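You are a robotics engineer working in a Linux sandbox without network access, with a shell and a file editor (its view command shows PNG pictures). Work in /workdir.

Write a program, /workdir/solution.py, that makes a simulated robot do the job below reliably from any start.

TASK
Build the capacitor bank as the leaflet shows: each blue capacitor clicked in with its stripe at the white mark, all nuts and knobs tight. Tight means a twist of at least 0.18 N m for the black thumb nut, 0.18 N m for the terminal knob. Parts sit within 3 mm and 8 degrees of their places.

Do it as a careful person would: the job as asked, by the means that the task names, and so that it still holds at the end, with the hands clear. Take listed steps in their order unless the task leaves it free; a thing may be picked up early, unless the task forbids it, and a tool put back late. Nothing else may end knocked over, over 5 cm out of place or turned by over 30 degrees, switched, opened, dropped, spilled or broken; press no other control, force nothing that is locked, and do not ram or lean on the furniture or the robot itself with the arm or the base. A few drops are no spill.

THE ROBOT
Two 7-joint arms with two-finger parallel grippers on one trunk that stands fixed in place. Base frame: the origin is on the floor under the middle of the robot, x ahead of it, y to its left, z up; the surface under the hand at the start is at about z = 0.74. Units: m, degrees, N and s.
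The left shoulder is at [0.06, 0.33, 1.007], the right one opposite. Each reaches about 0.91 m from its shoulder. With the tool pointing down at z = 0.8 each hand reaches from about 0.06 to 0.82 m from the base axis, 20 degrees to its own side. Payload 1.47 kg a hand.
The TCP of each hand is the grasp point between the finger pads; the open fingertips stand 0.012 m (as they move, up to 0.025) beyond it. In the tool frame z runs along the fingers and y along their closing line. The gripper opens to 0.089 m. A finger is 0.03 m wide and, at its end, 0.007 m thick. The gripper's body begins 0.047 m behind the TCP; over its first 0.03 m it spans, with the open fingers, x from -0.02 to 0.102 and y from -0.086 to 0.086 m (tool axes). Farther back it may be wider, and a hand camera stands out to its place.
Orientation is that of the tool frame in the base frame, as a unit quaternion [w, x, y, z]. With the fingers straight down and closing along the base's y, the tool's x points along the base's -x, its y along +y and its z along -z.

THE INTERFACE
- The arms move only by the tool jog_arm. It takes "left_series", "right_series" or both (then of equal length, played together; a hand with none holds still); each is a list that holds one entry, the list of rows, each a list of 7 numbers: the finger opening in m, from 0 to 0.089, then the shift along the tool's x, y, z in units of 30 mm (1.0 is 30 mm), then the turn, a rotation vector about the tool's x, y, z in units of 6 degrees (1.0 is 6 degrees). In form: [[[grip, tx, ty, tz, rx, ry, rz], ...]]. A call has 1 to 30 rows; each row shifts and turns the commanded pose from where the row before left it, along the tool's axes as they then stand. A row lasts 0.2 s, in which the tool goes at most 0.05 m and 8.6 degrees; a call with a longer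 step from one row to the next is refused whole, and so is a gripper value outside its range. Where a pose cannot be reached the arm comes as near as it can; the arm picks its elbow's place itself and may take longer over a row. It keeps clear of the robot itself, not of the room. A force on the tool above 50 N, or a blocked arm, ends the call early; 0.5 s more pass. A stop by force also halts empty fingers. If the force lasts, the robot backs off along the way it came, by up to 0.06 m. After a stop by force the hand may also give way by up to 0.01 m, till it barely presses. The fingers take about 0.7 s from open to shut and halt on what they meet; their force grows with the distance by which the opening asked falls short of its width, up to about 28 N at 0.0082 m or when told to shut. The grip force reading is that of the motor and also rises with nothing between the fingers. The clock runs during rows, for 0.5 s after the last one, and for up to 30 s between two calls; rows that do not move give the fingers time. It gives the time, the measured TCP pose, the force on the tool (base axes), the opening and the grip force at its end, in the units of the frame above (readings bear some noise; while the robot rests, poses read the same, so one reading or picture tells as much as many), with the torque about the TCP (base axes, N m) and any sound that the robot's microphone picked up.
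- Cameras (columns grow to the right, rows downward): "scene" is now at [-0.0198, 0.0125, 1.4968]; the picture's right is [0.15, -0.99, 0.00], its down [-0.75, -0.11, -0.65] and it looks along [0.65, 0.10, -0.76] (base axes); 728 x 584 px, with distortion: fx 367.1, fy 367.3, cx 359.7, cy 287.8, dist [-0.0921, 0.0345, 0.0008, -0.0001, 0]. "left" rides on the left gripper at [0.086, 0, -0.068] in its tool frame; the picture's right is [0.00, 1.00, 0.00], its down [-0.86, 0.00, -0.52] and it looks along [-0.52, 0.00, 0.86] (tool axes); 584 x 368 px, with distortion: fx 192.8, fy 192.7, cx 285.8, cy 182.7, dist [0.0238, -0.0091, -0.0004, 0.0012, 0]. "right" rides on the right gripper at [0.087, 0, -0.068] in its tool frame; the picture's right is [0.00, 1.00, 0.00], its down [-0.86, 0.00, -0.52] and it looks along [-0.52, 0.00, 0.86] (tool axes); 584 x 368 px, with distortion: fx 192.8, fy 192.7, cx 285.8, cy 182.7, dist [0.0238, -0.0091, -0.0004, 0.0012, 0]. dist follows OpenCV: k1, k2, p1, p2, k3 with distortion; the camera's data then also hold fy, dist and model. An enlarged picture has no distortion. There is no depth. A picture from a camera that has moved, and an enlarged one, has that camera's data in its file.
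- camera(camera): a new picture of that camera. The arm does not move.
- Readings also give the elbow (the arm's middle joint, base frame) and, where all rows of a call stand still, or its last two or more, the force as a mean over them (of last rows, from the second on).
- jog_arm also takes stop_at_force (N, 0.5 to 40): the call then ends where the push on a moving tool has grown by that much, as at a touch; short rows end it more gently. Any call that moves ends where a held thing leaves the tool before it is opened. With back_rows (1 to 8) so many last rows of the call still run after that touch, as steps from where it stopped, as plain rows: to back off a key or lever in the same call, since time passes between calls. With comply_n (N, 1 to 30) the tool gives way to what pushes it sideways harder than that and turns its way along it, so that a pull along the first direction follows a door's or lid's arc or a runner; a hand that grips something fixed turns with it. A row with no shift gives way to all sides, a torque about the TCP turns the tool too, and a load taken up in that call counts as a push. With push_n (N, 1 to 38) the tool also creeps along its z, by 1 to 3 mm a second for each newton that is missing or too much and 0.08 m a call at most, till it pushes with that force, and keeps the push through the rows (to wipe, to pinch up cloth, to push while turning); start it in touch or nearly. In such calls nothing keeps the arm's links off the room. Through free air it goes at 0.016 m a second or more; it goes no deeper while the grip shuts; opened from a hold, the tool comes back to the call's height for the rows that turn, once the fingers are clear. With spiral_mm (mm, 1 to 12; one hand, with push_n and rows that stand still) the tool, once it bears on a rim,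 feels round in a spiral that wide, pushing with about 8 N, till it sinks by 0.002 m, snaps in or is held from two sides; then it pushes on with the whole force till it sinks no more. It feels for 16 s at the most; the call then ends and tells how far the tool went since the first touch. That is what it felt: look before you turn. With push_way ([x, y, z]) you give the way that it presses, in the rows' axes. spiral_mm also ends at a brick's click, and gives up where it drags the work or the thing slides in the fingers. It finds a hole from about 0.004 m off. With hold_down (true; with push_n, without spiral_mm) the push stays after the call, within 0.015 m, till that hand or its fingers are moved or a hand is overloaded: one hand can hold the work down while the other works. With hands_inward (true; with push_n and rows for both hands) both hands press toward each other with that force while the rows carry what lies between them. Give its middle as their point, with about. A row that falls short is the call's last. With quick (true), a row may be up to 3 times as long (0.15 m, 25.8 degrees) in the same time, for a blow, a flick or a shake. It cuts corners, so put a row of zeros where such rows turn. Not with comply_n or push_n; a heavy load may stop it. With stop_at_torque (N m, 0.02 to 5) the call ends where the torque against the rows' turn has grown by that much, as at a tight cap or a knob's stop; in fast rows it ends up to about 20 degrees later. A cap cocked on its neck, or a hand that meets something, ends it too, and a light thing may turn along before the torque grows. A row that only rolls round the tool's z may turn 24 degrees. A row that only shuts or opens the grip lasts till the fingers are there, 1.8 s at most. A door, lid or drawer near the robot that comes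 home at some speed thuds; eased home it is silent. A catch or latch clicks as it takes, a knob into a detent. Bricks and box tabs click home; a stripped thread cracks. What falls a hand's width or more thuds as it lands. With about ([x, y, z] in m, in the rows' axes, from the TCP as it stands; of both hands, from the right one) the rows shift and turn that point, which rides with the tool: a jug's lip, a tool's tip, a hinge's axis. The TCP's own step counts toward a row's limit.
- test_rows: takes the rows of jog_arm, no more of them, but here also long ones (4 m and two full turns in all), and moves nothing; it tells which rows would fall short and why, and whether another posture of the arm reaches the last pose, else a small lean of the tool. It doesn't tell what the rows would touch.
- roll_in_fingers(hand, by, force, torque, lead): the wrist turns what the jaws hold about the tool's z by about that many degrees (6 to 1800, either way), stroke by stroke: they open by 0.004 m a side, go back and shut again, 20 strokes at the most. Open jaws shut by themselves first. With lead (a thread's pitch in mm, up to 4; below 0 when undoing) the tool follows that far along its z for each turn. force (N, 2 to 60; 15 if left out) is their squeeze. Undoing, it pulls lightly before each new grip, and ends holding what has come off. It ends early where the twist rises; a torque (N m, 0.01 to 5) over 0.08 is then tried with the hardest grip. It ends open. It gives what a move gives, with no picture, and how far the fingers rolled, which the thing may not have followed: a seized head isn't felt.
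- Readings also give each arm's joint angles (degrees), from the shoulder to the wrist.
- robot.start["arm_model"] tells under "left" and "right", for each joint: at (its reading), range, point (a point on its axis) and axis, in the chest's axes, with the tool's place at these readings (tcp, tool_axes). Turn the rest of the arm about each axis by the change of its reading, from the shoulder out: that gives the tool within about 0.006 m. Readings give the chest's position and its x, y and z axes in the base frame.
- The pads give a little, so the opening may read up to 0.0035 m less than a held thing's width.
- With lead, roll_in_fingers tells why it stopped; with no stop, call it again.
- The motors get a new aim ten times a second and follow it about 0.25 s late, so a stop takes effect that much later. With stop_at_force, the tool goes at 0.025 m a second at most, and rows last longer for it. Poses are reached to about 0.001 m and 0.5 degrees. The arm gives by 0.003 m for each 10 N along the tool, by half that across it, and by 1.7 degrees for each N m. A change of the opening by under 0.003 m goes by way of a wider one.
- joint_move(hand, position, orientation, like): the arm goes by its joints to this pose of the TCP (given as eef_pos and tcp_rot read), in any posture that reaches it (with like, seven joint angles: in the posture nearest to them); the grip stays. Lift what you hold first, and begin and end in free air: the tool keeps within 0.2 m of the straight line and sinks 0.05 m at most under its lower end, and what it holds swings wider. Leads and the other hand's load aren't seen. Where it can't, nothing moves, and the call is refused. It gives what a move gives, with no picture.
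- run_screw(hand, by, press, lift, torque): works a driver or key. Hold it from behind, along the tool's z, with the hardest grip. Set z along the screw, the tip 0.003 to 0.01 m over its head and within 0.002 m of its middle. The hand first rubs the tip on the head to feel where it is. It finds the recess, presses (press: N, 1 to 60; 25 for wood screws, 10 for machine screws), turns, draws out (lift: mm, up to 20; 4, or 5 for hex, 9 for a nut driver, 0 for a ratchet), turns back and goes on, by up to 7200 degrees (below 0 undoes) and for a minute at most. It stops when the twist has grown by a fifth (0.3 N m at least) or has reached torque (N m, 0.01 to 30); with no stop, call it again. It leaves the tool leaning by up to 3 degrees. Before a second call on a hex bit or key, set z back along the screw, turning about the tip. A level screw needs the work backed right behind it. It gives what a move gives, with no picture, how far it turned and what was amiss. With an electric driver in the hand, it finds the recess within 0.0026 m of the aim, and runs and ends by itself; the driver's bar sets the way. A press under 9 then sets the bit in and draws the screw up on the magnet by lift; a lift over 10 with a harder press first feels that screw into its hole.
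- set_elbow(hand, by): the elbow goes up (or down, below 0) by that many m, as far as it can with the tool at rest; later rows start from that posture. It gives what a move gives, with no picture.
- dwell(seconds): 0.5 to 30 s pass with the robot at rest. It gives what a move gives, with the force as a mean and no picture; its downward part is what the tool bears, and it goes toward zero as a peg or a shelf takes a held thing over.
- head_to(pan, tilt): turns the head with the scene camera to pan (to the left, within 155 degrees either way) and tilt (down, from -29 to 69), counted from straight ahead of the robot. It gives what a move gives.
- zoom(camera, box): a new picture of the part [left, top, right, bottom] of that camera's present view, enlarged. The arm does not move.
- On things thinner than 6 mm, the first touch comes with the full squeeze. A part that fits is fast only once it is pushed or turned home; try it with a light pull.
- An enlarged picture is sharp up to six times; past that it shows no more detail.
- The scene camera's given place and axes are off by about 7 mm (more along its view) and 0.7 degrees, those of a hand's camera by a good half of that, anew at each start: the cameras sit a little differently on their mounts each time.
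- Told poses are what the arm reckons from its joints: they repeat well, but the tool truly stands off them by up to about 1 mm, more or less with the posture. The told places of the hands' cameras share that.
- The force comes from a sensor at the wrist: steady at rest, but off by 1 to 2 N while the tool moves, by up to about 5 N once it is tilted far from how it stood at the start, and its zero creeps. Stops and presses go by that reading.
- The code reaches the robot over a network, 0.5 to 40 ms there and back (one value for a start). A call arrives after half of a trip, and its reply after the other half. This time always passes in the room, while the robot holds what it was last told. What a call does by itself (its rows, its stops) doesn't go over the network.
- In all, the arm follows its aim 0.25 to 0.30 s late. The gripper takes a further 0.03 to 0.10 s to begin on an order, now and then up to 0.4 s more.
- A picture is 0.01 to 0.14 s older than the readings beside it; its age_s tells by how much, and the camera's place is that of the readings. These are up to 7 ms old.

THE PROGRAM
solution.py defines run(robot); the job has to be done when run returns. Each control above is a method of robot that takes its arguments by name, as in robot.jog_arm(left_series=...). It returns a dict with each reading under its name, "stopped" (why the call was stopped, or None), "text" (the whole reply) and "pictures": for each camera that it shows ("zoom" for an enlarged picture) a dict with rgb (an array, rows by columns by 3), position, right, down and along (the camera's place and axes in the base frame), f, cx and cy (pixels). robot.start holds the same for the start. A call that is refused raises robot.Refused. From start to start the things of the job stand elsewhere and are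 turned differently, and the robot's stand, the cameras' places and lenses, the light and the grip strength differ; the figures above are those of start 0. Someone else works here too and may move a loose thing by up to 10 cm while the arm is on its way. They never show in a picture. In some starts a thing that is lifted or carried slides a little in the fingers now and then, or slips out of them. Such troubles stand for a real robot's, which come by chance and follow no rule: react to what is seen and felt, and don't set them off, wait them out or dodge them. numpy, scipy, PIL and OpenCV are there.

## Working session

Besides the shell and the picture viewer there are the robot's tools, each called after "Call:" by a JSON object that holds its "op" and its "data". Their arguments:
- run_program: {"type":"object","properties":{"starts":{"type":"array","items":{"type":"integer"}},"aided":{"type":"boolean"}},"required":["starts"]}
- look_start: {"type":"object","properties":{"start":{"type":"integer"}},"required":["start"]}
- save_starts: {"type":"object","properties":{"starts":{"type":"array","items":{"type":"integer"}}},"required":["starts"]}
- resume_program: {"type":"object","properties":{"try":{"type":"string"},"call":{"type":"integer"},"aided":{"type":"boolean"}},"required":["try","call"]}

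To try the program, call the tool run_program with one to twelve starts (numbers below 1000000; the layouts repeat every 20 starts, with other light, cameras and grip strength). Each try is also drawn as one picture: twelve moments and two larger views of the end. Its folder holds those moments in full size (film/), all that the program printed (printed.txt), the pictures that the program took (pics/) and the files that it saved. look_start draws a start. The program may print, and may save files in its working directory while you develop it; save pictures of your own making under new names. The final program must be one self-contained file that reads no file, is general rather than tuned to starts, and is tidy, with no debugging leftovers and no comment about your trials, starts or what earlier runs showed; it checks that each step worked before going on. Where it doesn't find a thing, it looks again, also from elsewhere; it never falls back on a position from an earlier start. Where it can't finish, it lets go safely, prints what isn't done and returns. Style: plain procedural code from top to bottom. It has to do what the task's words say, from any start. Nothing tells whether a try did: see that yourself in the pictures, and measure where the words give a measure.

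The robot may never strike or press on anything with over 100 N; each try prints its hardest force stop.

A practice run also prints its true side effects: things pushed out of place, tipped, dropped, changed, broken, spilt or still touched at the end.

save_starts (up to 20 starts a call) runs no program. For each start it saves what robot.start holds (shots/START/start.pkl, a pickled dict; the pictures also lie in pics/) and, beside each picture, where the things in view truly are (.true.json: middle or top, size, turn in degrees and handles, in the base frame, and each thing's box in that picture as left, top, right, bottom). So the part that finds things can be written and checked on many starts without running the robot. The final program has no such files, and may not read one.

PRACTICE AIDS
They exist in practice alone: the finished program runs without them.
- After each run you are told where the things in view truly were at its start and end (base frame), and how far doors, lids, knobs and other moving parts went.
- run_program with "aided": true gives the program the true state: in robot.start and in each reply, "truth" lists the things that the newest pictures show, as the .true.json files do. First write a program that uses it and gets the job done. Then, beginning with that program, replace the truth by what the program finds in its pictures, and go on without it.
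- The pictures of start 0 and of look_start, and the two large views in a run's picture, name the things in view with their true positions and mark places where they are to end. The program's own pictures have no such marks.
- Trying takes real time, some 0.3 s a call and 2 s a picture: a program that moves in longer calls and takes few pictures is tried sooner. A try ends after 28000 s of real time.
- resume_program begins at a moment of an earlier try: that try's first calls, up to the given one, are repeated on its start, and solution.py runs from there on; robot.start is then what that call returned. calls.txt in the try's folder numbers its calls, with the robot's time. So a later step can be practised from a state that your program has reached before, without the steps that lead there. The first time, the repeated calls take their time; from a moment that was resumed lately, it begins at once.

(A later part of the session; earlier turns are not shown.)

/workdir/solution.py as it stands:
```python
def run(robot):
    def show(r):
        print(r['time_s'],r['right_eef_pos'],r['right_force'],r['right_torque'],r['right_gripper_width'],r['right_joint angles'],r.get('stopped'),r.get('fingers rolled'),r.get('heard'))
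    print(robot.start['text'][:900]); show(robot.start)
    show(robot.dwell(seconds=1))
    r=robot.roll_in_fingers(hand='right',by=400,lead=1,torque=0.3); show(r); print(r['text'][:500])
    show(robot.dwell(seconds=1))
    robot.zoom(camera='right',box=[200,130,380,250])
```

```bash
cd /workdir/dev; ls -la . src; wc -l src/*.py; cat mk.sh; cat harness.py inject.py; cat l.sh k.sh
```

```text
.:
total 51880
drwxr-xr-x 4 agent agent     4096 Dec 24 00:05 .
drwxr-xr-x 8 agent agent     4096 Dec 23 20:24 ..
-rw-r--r-- 1 agent agent     1041 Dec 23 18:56 ba0.py
-rw-r--r-- 1 agent agent     3214 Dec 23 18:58 ba1.py
drwxr-xr-x 3 agent agent     4096 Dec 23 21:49 bak
-rw-r--r-- 1 agent agent 39778702 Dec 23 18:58 cams.pkl
-rw-r--r-- 1 agent agent 13042284 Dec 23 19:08 camsR.pkl
-rw-r--r-- 1 agent agent      613 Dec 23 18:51 e1.py
-rw-r--r-- 1 agent agent     2158 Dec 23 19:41 e10.py
-rw-r--r-- 1 agent agent     3318 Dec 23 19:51 e11.py
-rw-r--r-- 1 agent agent     1590 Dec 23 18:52 e2.py
-rw-r--r-- 1 agent agent     2488 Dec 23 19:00 e3.py
-rw-r--r-- 1 agent agent     2034 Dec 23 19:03 e4.py
-rw-r--r-- 1 agent agent      742 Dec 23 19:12 e5.py
-rw-r--r-- 1 agent agent     1218 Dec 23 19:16 e6.py
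-rw-r--r-- 1 agent agent     1494 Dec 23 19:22 e7.py
-rw-r--r-- 1 agent agent     1259 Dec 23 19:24 e8.py
-rw-r--r-- 1 agent agent     2320 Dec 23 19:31 e9.py
-rw-r--r-- 1 agent agent      219 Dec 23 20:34 ed.py
-rw-r--r-- 1 agent agent     6607 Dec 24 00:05 harness.py
-rw-r--r-- 1 agent agent     1254 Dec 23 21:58 inject.py
-rwxr-xr-x 1 agent agent      281 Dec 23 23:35 k.sh
-rwxr-xr-x 1 agent agent      379 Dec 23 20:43 l.sh
-rw-r--r-- 1 agent agent     1996 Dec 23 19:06 m_board.py
-rw-r--r-- 1 agent agent     1539 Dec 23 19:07 m_parts.py
-rw-r--r-- 1 agent agent     4187 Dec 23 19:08 m_parts2.py
-rw-r--r-- 1 agent agent    92389 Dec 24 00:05 main.py
-rw-r--r-- 1 agent agent     4127 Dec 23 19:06 meas.py
-rwxr-xr-x 1 agent agent      174 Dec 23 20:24 mk.sh
-rw-r--r-- 1 agent agent      569 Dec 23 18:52 mont.py
-rw-r--r-- 1 agent agent     3689 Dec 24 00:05 off.py
-rw-r--r-- 1 agent agent      420 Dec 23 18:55 show.py
drwxr-xr-x 2 agent agent     4096 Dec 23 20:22 src
-rw-r--r-- 1 agent agent      904 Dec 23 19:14 sv.py
-rw-r--r-- 1 agent agent      500 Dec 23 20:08 t1.py
-rw-r--r-- 1 agent agent      670 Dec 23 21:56 t10.py
-rw-r--r-- 1 agent agent      700 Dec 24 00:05 t11.py
-rw-r--r-- 1 agent agent     1827 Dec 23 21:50 t2.py
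-rw-r--r-- 1 agent agent      960 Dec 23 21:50 t3.py
-rw-r--r-- 1 agent agent      631 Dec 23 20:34 t4.py
-rw-r--r-- 1 agent agent      696 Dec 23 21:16 t5.py
-rw-r--r-- 1 agent agent      899 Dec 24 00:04 t6.py
-rw-r--r-- 1 agent agent     2771 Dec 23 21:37 t7.py
-rw-r--r-- 1 agent agent      492 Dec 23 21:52 t8.py
-rw-r--r-- 1 agent agent      983 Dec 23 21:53 t9.py
-rw-r--r-- 1 agent agent     1599 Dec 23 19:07 tri.py
-rw-r--r-- 1 agent agent      953 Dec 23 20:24 v.py
-rw-r--r-- 1 agent agent      109 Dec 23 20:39 x1.py
-rw-r--r-- 1 agent agent     3400 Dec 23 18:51 xlib.py
-rw-r--r-- 1 agent agent     3346 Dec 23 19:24 ylib.py

src:
total 108
drwxr-xr-x 2 agent agent  4096 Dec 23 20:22 .
drwxr-xr-x 4 agent agent  4096 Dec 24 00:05 ..
-rw-r--r-- 1 agent agent 13105 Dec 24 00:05 a_model.py
-rw-r--r-- 1 agent agent 22552 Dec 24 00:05 b_see.py
-rw-r--r-- 1 agent agent 11301 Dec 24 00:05 c_move.py
-rw-r--r-- 1 agent agent 13985 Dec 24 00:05 d_look.py
-rw-r--r-- 1 agent agent 31446 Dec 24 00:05 e_work.py
  295 src/a_model.py
  425 src/b_see.py
  243 src/c_move.py
  283 src/d_look.py
  591 src/e_work.py
 1837 total
#!/bin/bash
cd /workdir/dev; cat src/*.py > main.py; cat main.py "$@" > ../solution.py; python3 -m py_compile ../solution.py && python3 -m pyflakes main.py 2>/dev/null; true


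# ================= development harness =================
import pickle, sys, traceback, copy, time as _time
_PICS=[]; _F=None; _G=globals(); _STAT={'drops':0}
def _t(): return WORLD['readings'].get('time_s')
def _p(T): return f"({T[0,3]:.1f},{T[1,3]:.1f},{T[2,3]:.1f}|{direction(T[:2,0]):.1f},{lean_of(T):.1f})"
def _log(s):
    _F.write(f"{_t():7.1f} #{len(_PICS):3d} {s}\n"); _F.flush()
def _fmt(a):
    if isinstance(a,np.ndarray): return _p(a) if a.shape==(4,4) else str(np.round(a,2).tolist()) if a.size<8 else '..'
    if isinstance(a,dict): return a['kind']+_p(a['pose']) if 'kind' in a and 'pose' in a else 'view' if 'rgb' in a else '{}'
    if isinstance(a,(tuple,list)): return '['+','.join(map(_fmt,a[:5]))+']'
    if isinstance(a,float): return f"{a:.2f}"
    return str(a)
_NAME={'board':'link board','strap':'hold-down strap','red bar':'sleeved bus bar','blue bar':'sleeved bus bar','snubber':'snubber capacitor','capacitor':'link capacitor','nut':'black thumb nut','red knob':'terminal knob','blue knob':'terminal knob'}
def _truth(kind,at):
    m=placed(at,[MIDDLE[kind]])[0]; c=[t for t in WORLD['readings'].get('truth',[]) if t['name']==_NAME[kind]]
    if not c: return ''
    t=min(c,key=lambda t:norm(np.array(t['centre'])*1e3-BENCH-m)); d=m-(np.array(t['centre'])*1e3-BENCH)
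    return f" TRUTH d={np.round(d,1).tolist()} dyaw={wrap(direction(at[:2,0])-t['yaw']):.1f} tilt={t['tilt']}"
def _trace(name,after=None,before=False):
    f=_G[name]
    def g(*a,**k):
        if before: _log(f"> {name} {' '.join(map(_fmt,a))}")
        c=_time.process_time(); r=f(*a,**k)
        _log(f"{name} {'' if before else ' '.join(map(_fmt,a))} -> {_fmt(r)} {after(r,*a) if after else ''} [{_time.process_time()-c:.1f}]")
        return r
    _G[name]=g
_new_view=new_view
def new_view(rgb,camera,focal,centre,cover=()):
    _PICS.append(dict(jpg=cv2.imencode('.jpg',np.ascontiguousarray(rgb),[1,96,cv2.IMWRITE_JPEG_SAMPLING_FACTOR,cv2.IMWRITE_JPEG_SAMPLING_FACTOR_444])[1],args=(camera,focal,centre,cover),things=copy.deepcopy(THINGS),arms=copy.deepcopy(ARMS),told={h:told(h) for h in ARMS},outline=WORLD.get('outline'),lens=copy.deepcopy(LENS),tag=sys._getframe(2).f_code.co_name,t=_t(),truth=WORLD['readings'].get('truth')))
    return _new_view(rgb,camera,focal,centre,cover)
_call=call
def call(control,**a):
    _DRIFT=abs(elbow_drift(a['hand'])).max() if 'hand' in a else 0
    try: r=_call(control,**a)
    except WORLD['robot'].Refused as e:
        _log(f"   REFUSED {control} {str(e)[:200]}"); raise
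    h=a.get('hand') or ('left' if 'left_series' in a else 'right')
    heard=[l for l in r['text'].splitlines() if l.startswith('heard')]
    opt={k:v for k,v in a.items() if k in('stop_at_force','push_n','spiral_mm','by')}
    if control in('jog_arm','roll_in_fingers') and (opt or r['stopped'] or heard):
        ex={k:v for k,v in r.items() if not k.startswith(('left','right','chest','head','time','text','pict','truth','stopped'))}
        _log(f"   {control} {opt} at {_p(told(h))} F={r[h+'_force']} w={opening(h):.1f} {(r['stopped'] or '').replace('the force on the tool changed by as much as was asked','touch')[:90].split('; the comm')[0]} {ex}")
    elif control=='joint_move' and _DRIFT>15: _log(f"   joint_move {h} drift {_DRIFT:.0f} -> {abs(elbow_drift(h)).max():.0f} {r[h+'_joint angles']}")
    elif heard: _log(f"   {control} {heard}")
    for l in r['text'].splitlines():
        if 'out of reach' in l: _log('   '+l[:200]+str(r[h+'_joint angles']))
    if control=='test_rows' and any('fall short' in k for k in r): _log('   test_rows '+r['text'][:300].replace('\n',' '))
    return r
_fit=fit_edges
def fit_edges(kind,*a,**k):
    r=_fit(kind,*a,**k); _STAT['fit']=f"share {r[1]:.2f} doubt {np.round(r[2],2).tolist()}"
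    _STAT['best']=max(_STAT.get('best',0),r[1]); return r
def _best(): return f"best {_STAT.pop('best',0):.2f}"
_sp=search_pose
def search_pose(*a,**k):
    r=_sp(*a,**k); _STAT['share']=f"colour {r[1]:.2f}"; return r
_setback=Setback.__init__
def _sb(self,m):
    Exception.__init__(self,m); _log('SETBACK '+m)
    k=len(open_steps()); _STAT['sb',k]=_STAT.get(('sb',k),0)+1
    if _STAT['sb',k]>_LIMIT: raise KeyboardInterrupt
_LIMIT=9
Setback.__init__=_sb
_trace('calibrate',lambda r:str({h:np.round(step_of(LENS[h]['fix']),2).tolist() for h in ARMS})+_p(WORLD['board']['pose'])+_truth('board',WORLD['board']['pose']))
_trace('get_bearings',lambda r:str(np.round(step_of(LENS['scene']['fix']),2).tolist())+''.join('\n      '+_fmt(t)+(_truth(t['kind'],t['pose']) if t['kind']!='leaflet' else '') for t in THINGS))
_trace('sight_board',lambda r,*a:_p(WORLD['board']['pose'])+_STAT['fit']+_best()[:0])
_trace('inspect',lambda r,h,t,*a:_truth(t['kind'],t['pose'])+' '+_STAT['fit']+_best()[:0])
_trace('measure_anyhow',lambda r,h,t,*a:_STAT.get('share','')); _trace('go_back_to',before=True)
_trace('measure_held',lambda r,h,*a:str(np.round(step_of(inv(ARMS[h]['held']['grasp'])@np.diag([1,-1,-1,1.])),1).tolist())+_best()+_truth(ARMS[h]['held']['kind'],told(h)@ARMS[h]['held']['grasp']))
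_trace('measure_seated',lambda r,*a:_best())
_trace('board_goal'); _trace('slide_board',before=True); _trace('survey',lambda r:str({k:missing(k) for k in STOCK if missing(k)}))
_trace('search_bench',lambda r,*a:str({k:missing(k) for k in STOCK if missing(k)}),True)
_trace('take',lambda r,h,*a:f"w={opening(h):.1f}"); _trace('set_down',before=True); _trace('shift',before=True); _trace('put_in',lambda r,h,*a:f"under {underside(h):.1f}"); _trace('work_on',before=True); _trace('arm_agrees')
_home=home_in
def home_in(h,g):
    r=_home(h,g); _log(f"   home_in off {np.round(r[:2,3],2).tolist()} miss {np.round((g-told(h))[:3,3],2).tolist()}"); return r
_disc=discover
def discover(*a):
    n=len(THINGS); c=_time.process_time(); _disc(*a); _log(f'discover {len(a[0])} '+' '.join(_fmt(t)+_truth(t['kind'],t['pose']) for t in THINGS[n:n+3])+f" [{_time.process_time()-c:.1f}]")
_rech=recheck
def recheck(*a):
    b=list(THINGS); r=_rech(*a)
    if r: _log('recheck lost '+' '.join(_fmt(t) for t in b if not any(t is o for o in THINGS)))
    return r
_work=work_on
def work_on(*a):
    k=len(open_steps()); _STAT['w',k]=_STAT.get(('w',k),0)+1
    if _STAT['w',k]>_LIMIT+3: raise KeyboardInterrupt
    return _work(*a)
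_run=run
def run(robot):
    global _F
    _F=open('log.txt','w'); WORLD['readings']=dict(robot.start)
    try: _run(robot)
    except KeyboardInterrupt: print('given up')
    except BaseException: traceback.print_exc(file=sys.stdout)
    finally:
        _log('END'); print('sim',_t(),'pics',len(_PICS)); pickle.dump(_PICS,open('views.pkl','wb'))


# ================= drop injection =================
_RNG=None; _IN={}
_P={'capacitor':0.25,'strap':0.5,'nut':0.55,'red bar':0.5,'blue bar':0.5,'snubber':0.5,'red knob':0.55,'blue knob':0.55}
_take0=take
def take(hand,thing,*a):
    global _RNG
    if _RNG is None: _RNG=np.random.default_rng(int(abs(WORLD['robot'].start['left_eef_pos'][0])*1e4)+_SEED)
    _take0(hand,thing,*a); _IN.clear(); k=('drops',len(open_steps()))
    if _RNG.random()<_P[thing['kind']]*(0.4 if _STAT.get(k) else 1): _IN[hand]=int(_RNG.integers(2,22))
_call1=call
def call(control,**a):
    h='left' if 'left_series' in a else 'right'
    if control!='jog_arm' or h not in _IN or not ARMS[h]['held']: return _call1(control,**a)
    rows=a[h+'_series'][0]; k=_IN[h]
    if k>=len(rows) or len(a)>1:
        _IN[h]=max(0,k-len(rows)); return _call1(control,**a)
    del _IN[h]; w=min(0.089,(ARMS[h]['held']['width']+8)/1000); s=('drops',len(open_steps())); _STAT[s]=1
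    rows=rows[:k]+[[w,*r[1:]] for r in rows[k:k+2]]
    _call1(control,**{h+'_series':[rows]}); ARMS[h]['grip']=w*1000
    _log(f"INJECTED DROP {ARMS[h]['held']['kind']} at {_p(told(h))} over board {over_board(told(h)[:3,3])}")
    return dict(WORLD['readings'],stopped='the held thing left the tool')
_SEED=0
#!/bin/bash
# l.sh run [from-time]
f=$(ls /workdir/runs/$1*/log.txt); awk -v t=${2:-0} -v u=${3:-99999} '$1+0>=t && $1+0<=u' $f | grep -v "^      [a-z]" | grep -v "work_on  ->\|set_down  ->" | sed 's/ doubt \[[^]]*\]//; s/ \[0\.[0-9]\]$//; s/stopped in row [0-9]* ([a-z]* hand): //; s/ {}$//; s/jog_arm {.stop_at_force.: \([0-9.]*\)}/jog F\1/; s/\.0\([,|)]\)/\1/g' | cut -c1-200
#!/bin/bash
# k.sh run [from] [to]: key lines only
./l.sh "$@" | grep -v "home_in\|joint_move\|sight_board\|measure_held\|jog F5 .* w=[0-9.]* $\|search_bench  ->\|shift  ->\|go_back_to  ->\|> search_bench\|roll_in_fingers.*{'fing\|arm_agrees.*True\|discover [0-9] $" | cut -c1-175
```

```bash
cd /workdir/dev; cat src/a_model.py
```

```text
"""Builds the capacitor bank that the leaflet shows.

Lengths are in mm and angles in degrees. A pose is a 4x4 matrix in the base frame, with z counted
from the bench top. Every thing is a dict with its kind and its pose; a part's origin is in its
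underside. The scene camera finds the things, the hand cameras measure them.
"""
import contextlib
import functools
import itertools
import re

import cv2
import numpy as np
from numpy.linalg import inv, norm
from scipy.optimize import least_squares
from scipy.spatial.transform import Rotation

BENCH = np.array([0.0, 0.0, 740.0])
SHOULDER = {"left": np.array([60.0, 330.0, 267.0]), "right": np.array([60.0, -330.0, 267.0])}
FLIP = np.diag([1.0, -1, -1, 1])
RANDOM = np.random.default_rng(0)


# ---------------------------------------------------------------- poses

def pose(x=0.0, y=0.0, z=0.0, yaw=0.0):
    c, s = np.cos(np.radians(yaw)), np.sin(np.radians(yaw))
    return np.array([[c, -s, 0, x], [s, c, 0, y], [0, 0, 1, z], [0, 0, 0, 1]])


def frame(axes, origin):
    out = np.eye(4)
    out[:3, :3], out[:3, 3] = axes, origin
    return out


def motion(steps):
    """Poses from steps, each a shift and a rotation vector."""
    steps = np.asarray(steps, float)
    flat = steps.reshape(-1, 6)
    out = np.tile(np.eye(4), (len(flat), 1, 1))
    out[:, :3, :3] = Rotation.from_rotvec(np.radians(flat[:, 3:])).as_matrix()
    out[:, :3, 3] = flat[:, :3]
    return out.reshape(steps.shape[:-1] + (4, 4))


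def step_of(at):
    return np.r_[at[:3, 3], Rotation.from_matrix(at[:3, :3]).as_rotvec(degrees=True)]


def placed(poses, points):
    return np.asarray(points, float) @ np.swapaxes(poses[..., :3, :3], -1, -2) + poses[..., None, :3, 3]


def wrap(angle):
    return (angle + 180) % 360 - 180


def direction(vector):
    return np.degrees(np.arctan2(vector[1], vector[0]))


def lean_of(at):
    """The angle between a part's own z and the vertical."""
    return np.degrees(np.arccos(np.clip(at[2, 2], -1, 1)))


def tool_pose(position, heading, tilt=0.0):
    """Fingers down and the camera's side towards heading; a tilt above 0 lifts the camera."""
    return pose(*position, heading) @ FLIP @ motion([0, 0, 0, 0, tilt, 0])


def heading_of(tool):
    return direction(tool[:2, 1]) + 90


# ---------------------------------------------------------------- the parts' shapes

STOCK = {"strap": 1, "snubber": 1, "capacitor": 6, "red bar": 1, "blue bar": 1, "red knob": 1, "blue knob": 1, "nut": 2}
THREADED = ("nut", "red knob", "blue knob")
ROUND = ("capacitor", *THREADED)
CUPS = [(x, y) for y in (58, -4) for x in (-52, 0, 52)]

# How well each colour in a picture fits a material, its own colour first. Shade, glare and mirroring give the others.
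LOOKS = {
    "blue": {"blue": 1, "black": 0.45, "grey": 0.3, "white": 0.3, "teal": 0.15},
    "red": {"red": 1, "copper": 0.6, "white": 0.3},
    "copper": {"copper": 1, "yellow": 0.8, "white": 0.75, "black": 0.4, "green": 0.3},
    "yellow": {"yellow": 1, "copper": 0.7, "white": 0.2},
    "brass": {"yellow": 1, "copper": 1, "green": 0.6, "black": 0.5, "grey": 0.4, "white": 0.6},
    "black": {"black": 1, "grey": 1, "white": 0.3, "green": 0.3, "yellow": 0.2, "teal": 0.15},
    "white": {"white": 1, "grey": 0.9, "black": 0.3},
    "metal": dict.fromkeys(("white", "grey", "black", "green", "teal"), 1),
    "green": {"green": 1, "white": 0.8, "teal": 0.5, "grey": 0.35, "black": 0.35, "yellow": 0.3},
    "mat": {"teal": 1, "white": 0.3, "green": 0.4, "grey": 0.2, "black": 0.15},
    "print": dict.fromkeys(("white", "grey", "black", "blue", "red", "copper", "yellow", "green", "teal"), 1),
}
MATERIALS = list(LOOKS)


def block(x0, x1, y0, y1, z0, z1, material):
    (x0, x1), (y0, y1) = sorted((x0, x1)), sorted((y0, y1))
    return np.array([[x0, y0], [x1, y0], [x1, y1], [x0, y1]], float), z0, z1, material


def rod(x, y, radius, z0, z1, material):
    angles = np.arange(16) * np.pi / 8
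    return np.c_[x + radius * np.cos(angles), y + radius * np.sin(angles)], z0, z1, material


def bar_solids(material):
    return [block(-11, 34, -10, 10, 0, 4, "copper"), block(34, 70, -10.5, 10.5, 0, 4.2, material),
            block(65.5, 70, -10.5, 10.5, 4.2, 22, material), block(66, 69.5, -10, 10, 22, 34, "copper")]


def knob_solids(material):
    return [rod(0, 0, 7, 0, 9, "brass"), rod(0, 0, 13, 9, 22.8, material)]


def board_solids():
    solids = [block(-116, 116, -96, 96, 0, 3, "white"), block(-110, 110, -90, 90, 3, 14, "green")]
    for x, y in CUPS:
        solids += [rod(x, y, 21, 14, 24, "black"), block(x - 8, x + 8, y - 26, y - 21, 14, 24, "white")]
    for side, material in ((-1, "red"), (1, "blue")):
        solids += [rod(92 * side, 27, 6, 14, 64, "brass"), rod(92 * side, 27, 3, 64, 82.5, "white"),
                   block(55 * side, 103 * side, -79, -55, 14, 34, material),
                   block(31 * side, 55 * side, -78, -56, 14, 34, "brass"),
                   rod(43 * side, -67, 3, 34, 48.2, "white")]
    return solids


SOLIDS = {
    "board": board_solids(),
    "leaflet": [block(-210, 210, 12 * k - 96, 96 - 12 * k, 33 * k, 33 * k + 33, "print") for k in range(8)],
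    "strap": [block(-106, 106, -20, 20, 0, 10, "yellow")],
    "snubber": [block(-23, 23, -13, 13, 0, 34, "yellow"), block(-53, -23, -9, 9, 23, 24, "white"),
                block(23, 53, -9, 9, 23, 24, "white")],
    "capacitor": [rod(0, 0, 17.4, 0, 50, "blue"), rod(0, 0, 9.5, 49, 50.1, "metal"),
                  block(-6.5, 6.5, -17.5, -9.5, 7, 50.1, "white")],
    "red bar": bar_solids("red"),
    "blue bar": bar_solids("blue"),
    "red knob": knob_solids("red"),
    "blue knob": knob_solids("blue"),
    "nut": [rod(0, 0, 6.8, 0, 5, "brass"), rod(0, 0, 13, 5, 16, "black")],
}
MAIN_MATERIAL = {"board": "green", "leaflet": "white", "strap": "yellow", "snubber": "yellow",
                 "capacitor": "blue", "red bar": "red", "blue bar": "blue", "red knob": "red",
                 "blue knob": "blue", "nut": "black"}


def corners(solid):
    outline, z0, z1, _ = solid
    return np.vstack([np.c_[outline, np.full(len(outline), z)] for z in (z0, z1)])


def faces(solid):
    """The outward normals of a solid's faces, and how far along them the faces lie."""
    outline, z0, z1, _ = solid
    sides = np.roll(outline, -1, 0) - outline
    normals = np.c_[sides[:, 1], -sides[:, 0], np.zeros(len(sides))]
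    return np.vstack([normals, (0, 0, 1), (0, 0, -1)]), np.r_[(normals[:, :2] * outline).sum(1), z1, -z0]


def within(outline, points):
    sides = np.roll(outline, -1, 0) - outline
    offsets = points[:, None, :2] - outline
    return (sides[:, 0] * offsets[..., 1] >= sides[:, 1] * offsets[..., 0]).all(1)


def spread(low, high, pitch):
    count = max(1, round((high - low) / pitch))
    return low + (np.arange(count) + 0.5) * (high - low) / count, (high - low) / count


def skin(solids, pitch):
    """Samples of the outer surface, as rows of point, normal, area and material."""
    out = []
    for solid in solids:
        outline, z0, z1, material = solid
        (xs, dx), (ys, dy) = (spread(outline[:, k].min(), outline[:, k].max(), pitch) for k in (0, 1))
        grid = np.array(list(itertools.product(xs, ys)))
        rows = [[x, y, z, 0, 0, up, dx * dy] for x, y in grid[within(outline, grid)] for z, up in ((z0, -1), (z1, 1))]
        zs, dz = spread(z0, z1, pitch)
        for start, end in zip(outline, np.roll(outline, -1, 0)):
            along = (end - start) / norm(end - start)
            lengths, dl = spread(0, norm(end - start), pitch)
            rows += [[*(start + t * along), z, along[1], -along[0], 0, dl * dz] for t in lengths for z in zs]
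        rows = np.c_[rows, np.full(len(rows), MATERIALS.index(material))]
        for other in solids:
            probe = rows[:, :3] + 0.05 * rows[:, 3:6]
            rows = rows[~(within(other[0], probe) & (probe[:, 2] > other[1]) & (probe[:, 2] < other[2]))]
        out.append(rows)
    return np.vstack(out)


CORNERS = {kind: np.vstack([corners(solid) for solid in solids]) for kind, solids in SOLIDS.items()}
MIDDLE = {kind: (points.min(0) + points.max(0)) / 2 for kind, points in CORNERS.items()}
SIZE = {kind: norm(points - MIDDLE[kind], axis=1).max() for kind, points in CORNERS.items()}
PITCH = {kind: 2.5 + size / 14 for kind, size in SIZE.items()}
SKIN = {kind: skin(solids, PITCH[kind]) for kind, solids in SOLIDS.items()}
# The leaflet is known by its foot: a white strip with the mat round it.
SKIN["leaflet"] = skin([block(-210, 210, -96, -56, 0, 1, "white"), block(-250, 250, -136, -56, 0, 0.5, "mat")], 9)


def corners_of(thing):
    return placed(thing["pose"], CORNERS[thing["kind"]])


def turned_about(kind, at, flip, yaw):
    """A part's pose after turns about its x and then its z, through its middle."""
    return at @ pose(*MIDDLE[kind]) @ motion([0, 0, 0, flip, 0, 0]) @ pose(yaw=yaw) @ pose(*-MIDDLE[kind])


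def middle_of(thing):
    return placed(thing["pose"], [MIDDLE[thing["kind"]]])[0]


# An edge sample is a point, its outward normal, the colour weights that are higher inside than
# outside (OTHER for any change), and where it shows: on the side far from the camera, the near side, or on any.
FAR, NEAR, ANY = -1, 1, 0
BLUER, REDDER, WARMER = (0, -1, 1), (1, -1, 0), (1, 0, -1)
LIGHTER, DARKER, HOLLOW, OTHER = (1, 0, 0), (0, -1, 0), (-0.5, -0.3, -0.3), (0, 0, 0)


def ring(x, y, z, radius, weights, shows, count):
    angles = (np.arange(count) + 0.5) * 2 * np.pi / count
    return [[x + radius * c, y + radius * s, z, c, s, 0, *weights, shows] for c, s in zip(np.cos(angles), np.sin(angles))]


def border(x0, x1, y0, y1, z, weights, shows, count, skip=None):
    """A rectangle's sides, without the one whose outward normal has the x given as skip."""
    (x0, x1), rows = sorted((x0, x1)), []
    for t in np.linspace(0.15, 0.85, count):
        x, y = x0 + t * (x1 - x0), y0 + t * (y1 - y0)
        rows += [[x, y0, z, 0, -1], [x, y1, z, 0, 1], [x0, y, z, -1, 0], [x1, y, z, 1, 0]]
    return [[*row, 0, *weights, shows] for row in rows if row[3] != skip]


def board_edges():
    rows = []
    for x, y in CUPS:
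        for pad in (y - 6, y + 6):
            rows += border(x - 4.56, x + 4.56, pad - 2.07, pad + 2.07, 14.2, LIGHTER, ANY, 2)
        wall = ring(x, y, 14, 20.85, DARKER, NEAR, 24) + ring(x, y, 23.6, 20.85, DARKER, FAR, 24)
        rows += [row for row in wall if row[4] > -0.8]
        rows += border(x - 8.05, x + 8.05, y - 26.05, y - 21, 23, LIGHTER, FAR, 3)
    for side, weights in ((-1, REDDER), (1, BLUER)):
        rows += border(55 * side, 103 * side, -79.05, -54.95, 32.86, weights, FAR, 8, -side)
        rows += border(55 * side, 102 * side, -79.05, -54.95, 14.9, weights, NEAR, 8, -side)
        rows += border(31 * side, 55 * side, -78.04, -55.96, 32.7, WARMER, FAR, 5, side)
        rows += ring(104 * side, -33, 14.84, 2.85, LIGHTER, ANY, 10) + ring(104 * side, 84, 14.84, 2.85, LIGHTER, ANY, 10)
    return rows


def bar_edges(weights):
    return (border(-11, 34, -9.85, 9.85, 4, OTHER, ANY, 12) + ring(0, 0, 4, 3.7, OTHER, ANY, 20) + ring(22, 0, 4, 3.1, OTHER, ANY, 16)
            + border(34, 70, -10.5, 10.5, 4.1, weights, FAR, 4, 1) + border(66, 69.5, -9.8, 9.8, 33.8, OTHER, FAR, 6))


def knob_edges(weights):
    return (ring(0, 0, 21.6, 13.1, weights, FAR, 40) + ring(0, 0, 9.6, 13.1, weights, NEAR, 40)
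            + ring(0, 0, 22.8, 3.28, HOLLOW, ANY, 32))


EDGES = {kind: np.array(rows, float) for kind, rows in {
    "board": board_edges(),
    "strap": border(-106, 106, -20, 20, 9.7, WARMER, FAR, 20) + border(-106, 106, -20, 20, 0.3, WARMER, NEAR, 20)
    + ring(-92, 0, 10, 3.6, HOLLOW, ANY, 20) + ring(92, 0, 10, 3.6, HOLLOW, ANY, 20),
    "snubber": border(-23, 23, -13, 13, 31.4, WARMER, FAR, 6)
    + sum((border(32 * side, 52.85 * side, -8.85, 8.85, 24, OTHER, ANY, 8, -side)
           + ring(43 * side, 0, 24, 3.8, OTHER, ANY, 20) for side in (-1, 1)), []),
    "capacitor": ring(0, 0, 49.6, 17.1, OTHER, FAR, 48) + ring(0, 0, 1.6, 17.4, BLUER, NEAR, 48)
    + ring(0, 0, 50, 16.6, OTHER, NEAR, 40) + ring(0, 0, 50, 9.47, OTHER, ANY, 40),
    "red bar": bar_edges(REDDER),
    "blue bar": bar_edges(BLUER),
    "red knob": knob_edges(REDDER),
    "blue knob": knob_edges(BLUER),
    "nut": ring(0, 0, 16, 11.8, OTHER, ANY, 40) + ring(0, 0, 5.5, 12.9, DARKER, NEAR, 24) + ring(0, 0, 16, 3.28, HOLLOW, ANY, 32),
}.items()}


def tip_reach(width):
    """How far the fingertips stand beyond the TCP at this opening."""
    return np.sqrt(55 ** 2 - (width / 2 - 9) ** 2) - 30


def hand_solids(width):
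    """The fingers with their links, the gripper's body, the camera and the wrist, in the tool frame."""
    tip, pad = tip_reach(width), width / 2
    solids = [block(-22, 102, -86, 86, -80, -47, "black"), block(66, 114, -47, 47, -100, -56, "black"),
              rod(0, 0, 55, -300, -80, "black")]
    for side in (-1, 1):
        for thickness, low, high in ((7, 0, 11), (13, 11, 30), (20, 30, 44), (31, 44, 57), (43, 57, 72)):
            solids.append(block(-15, 15, side * pad, side * (pad + thickness), tip - high, tip - low, "black"))
    return solids
```

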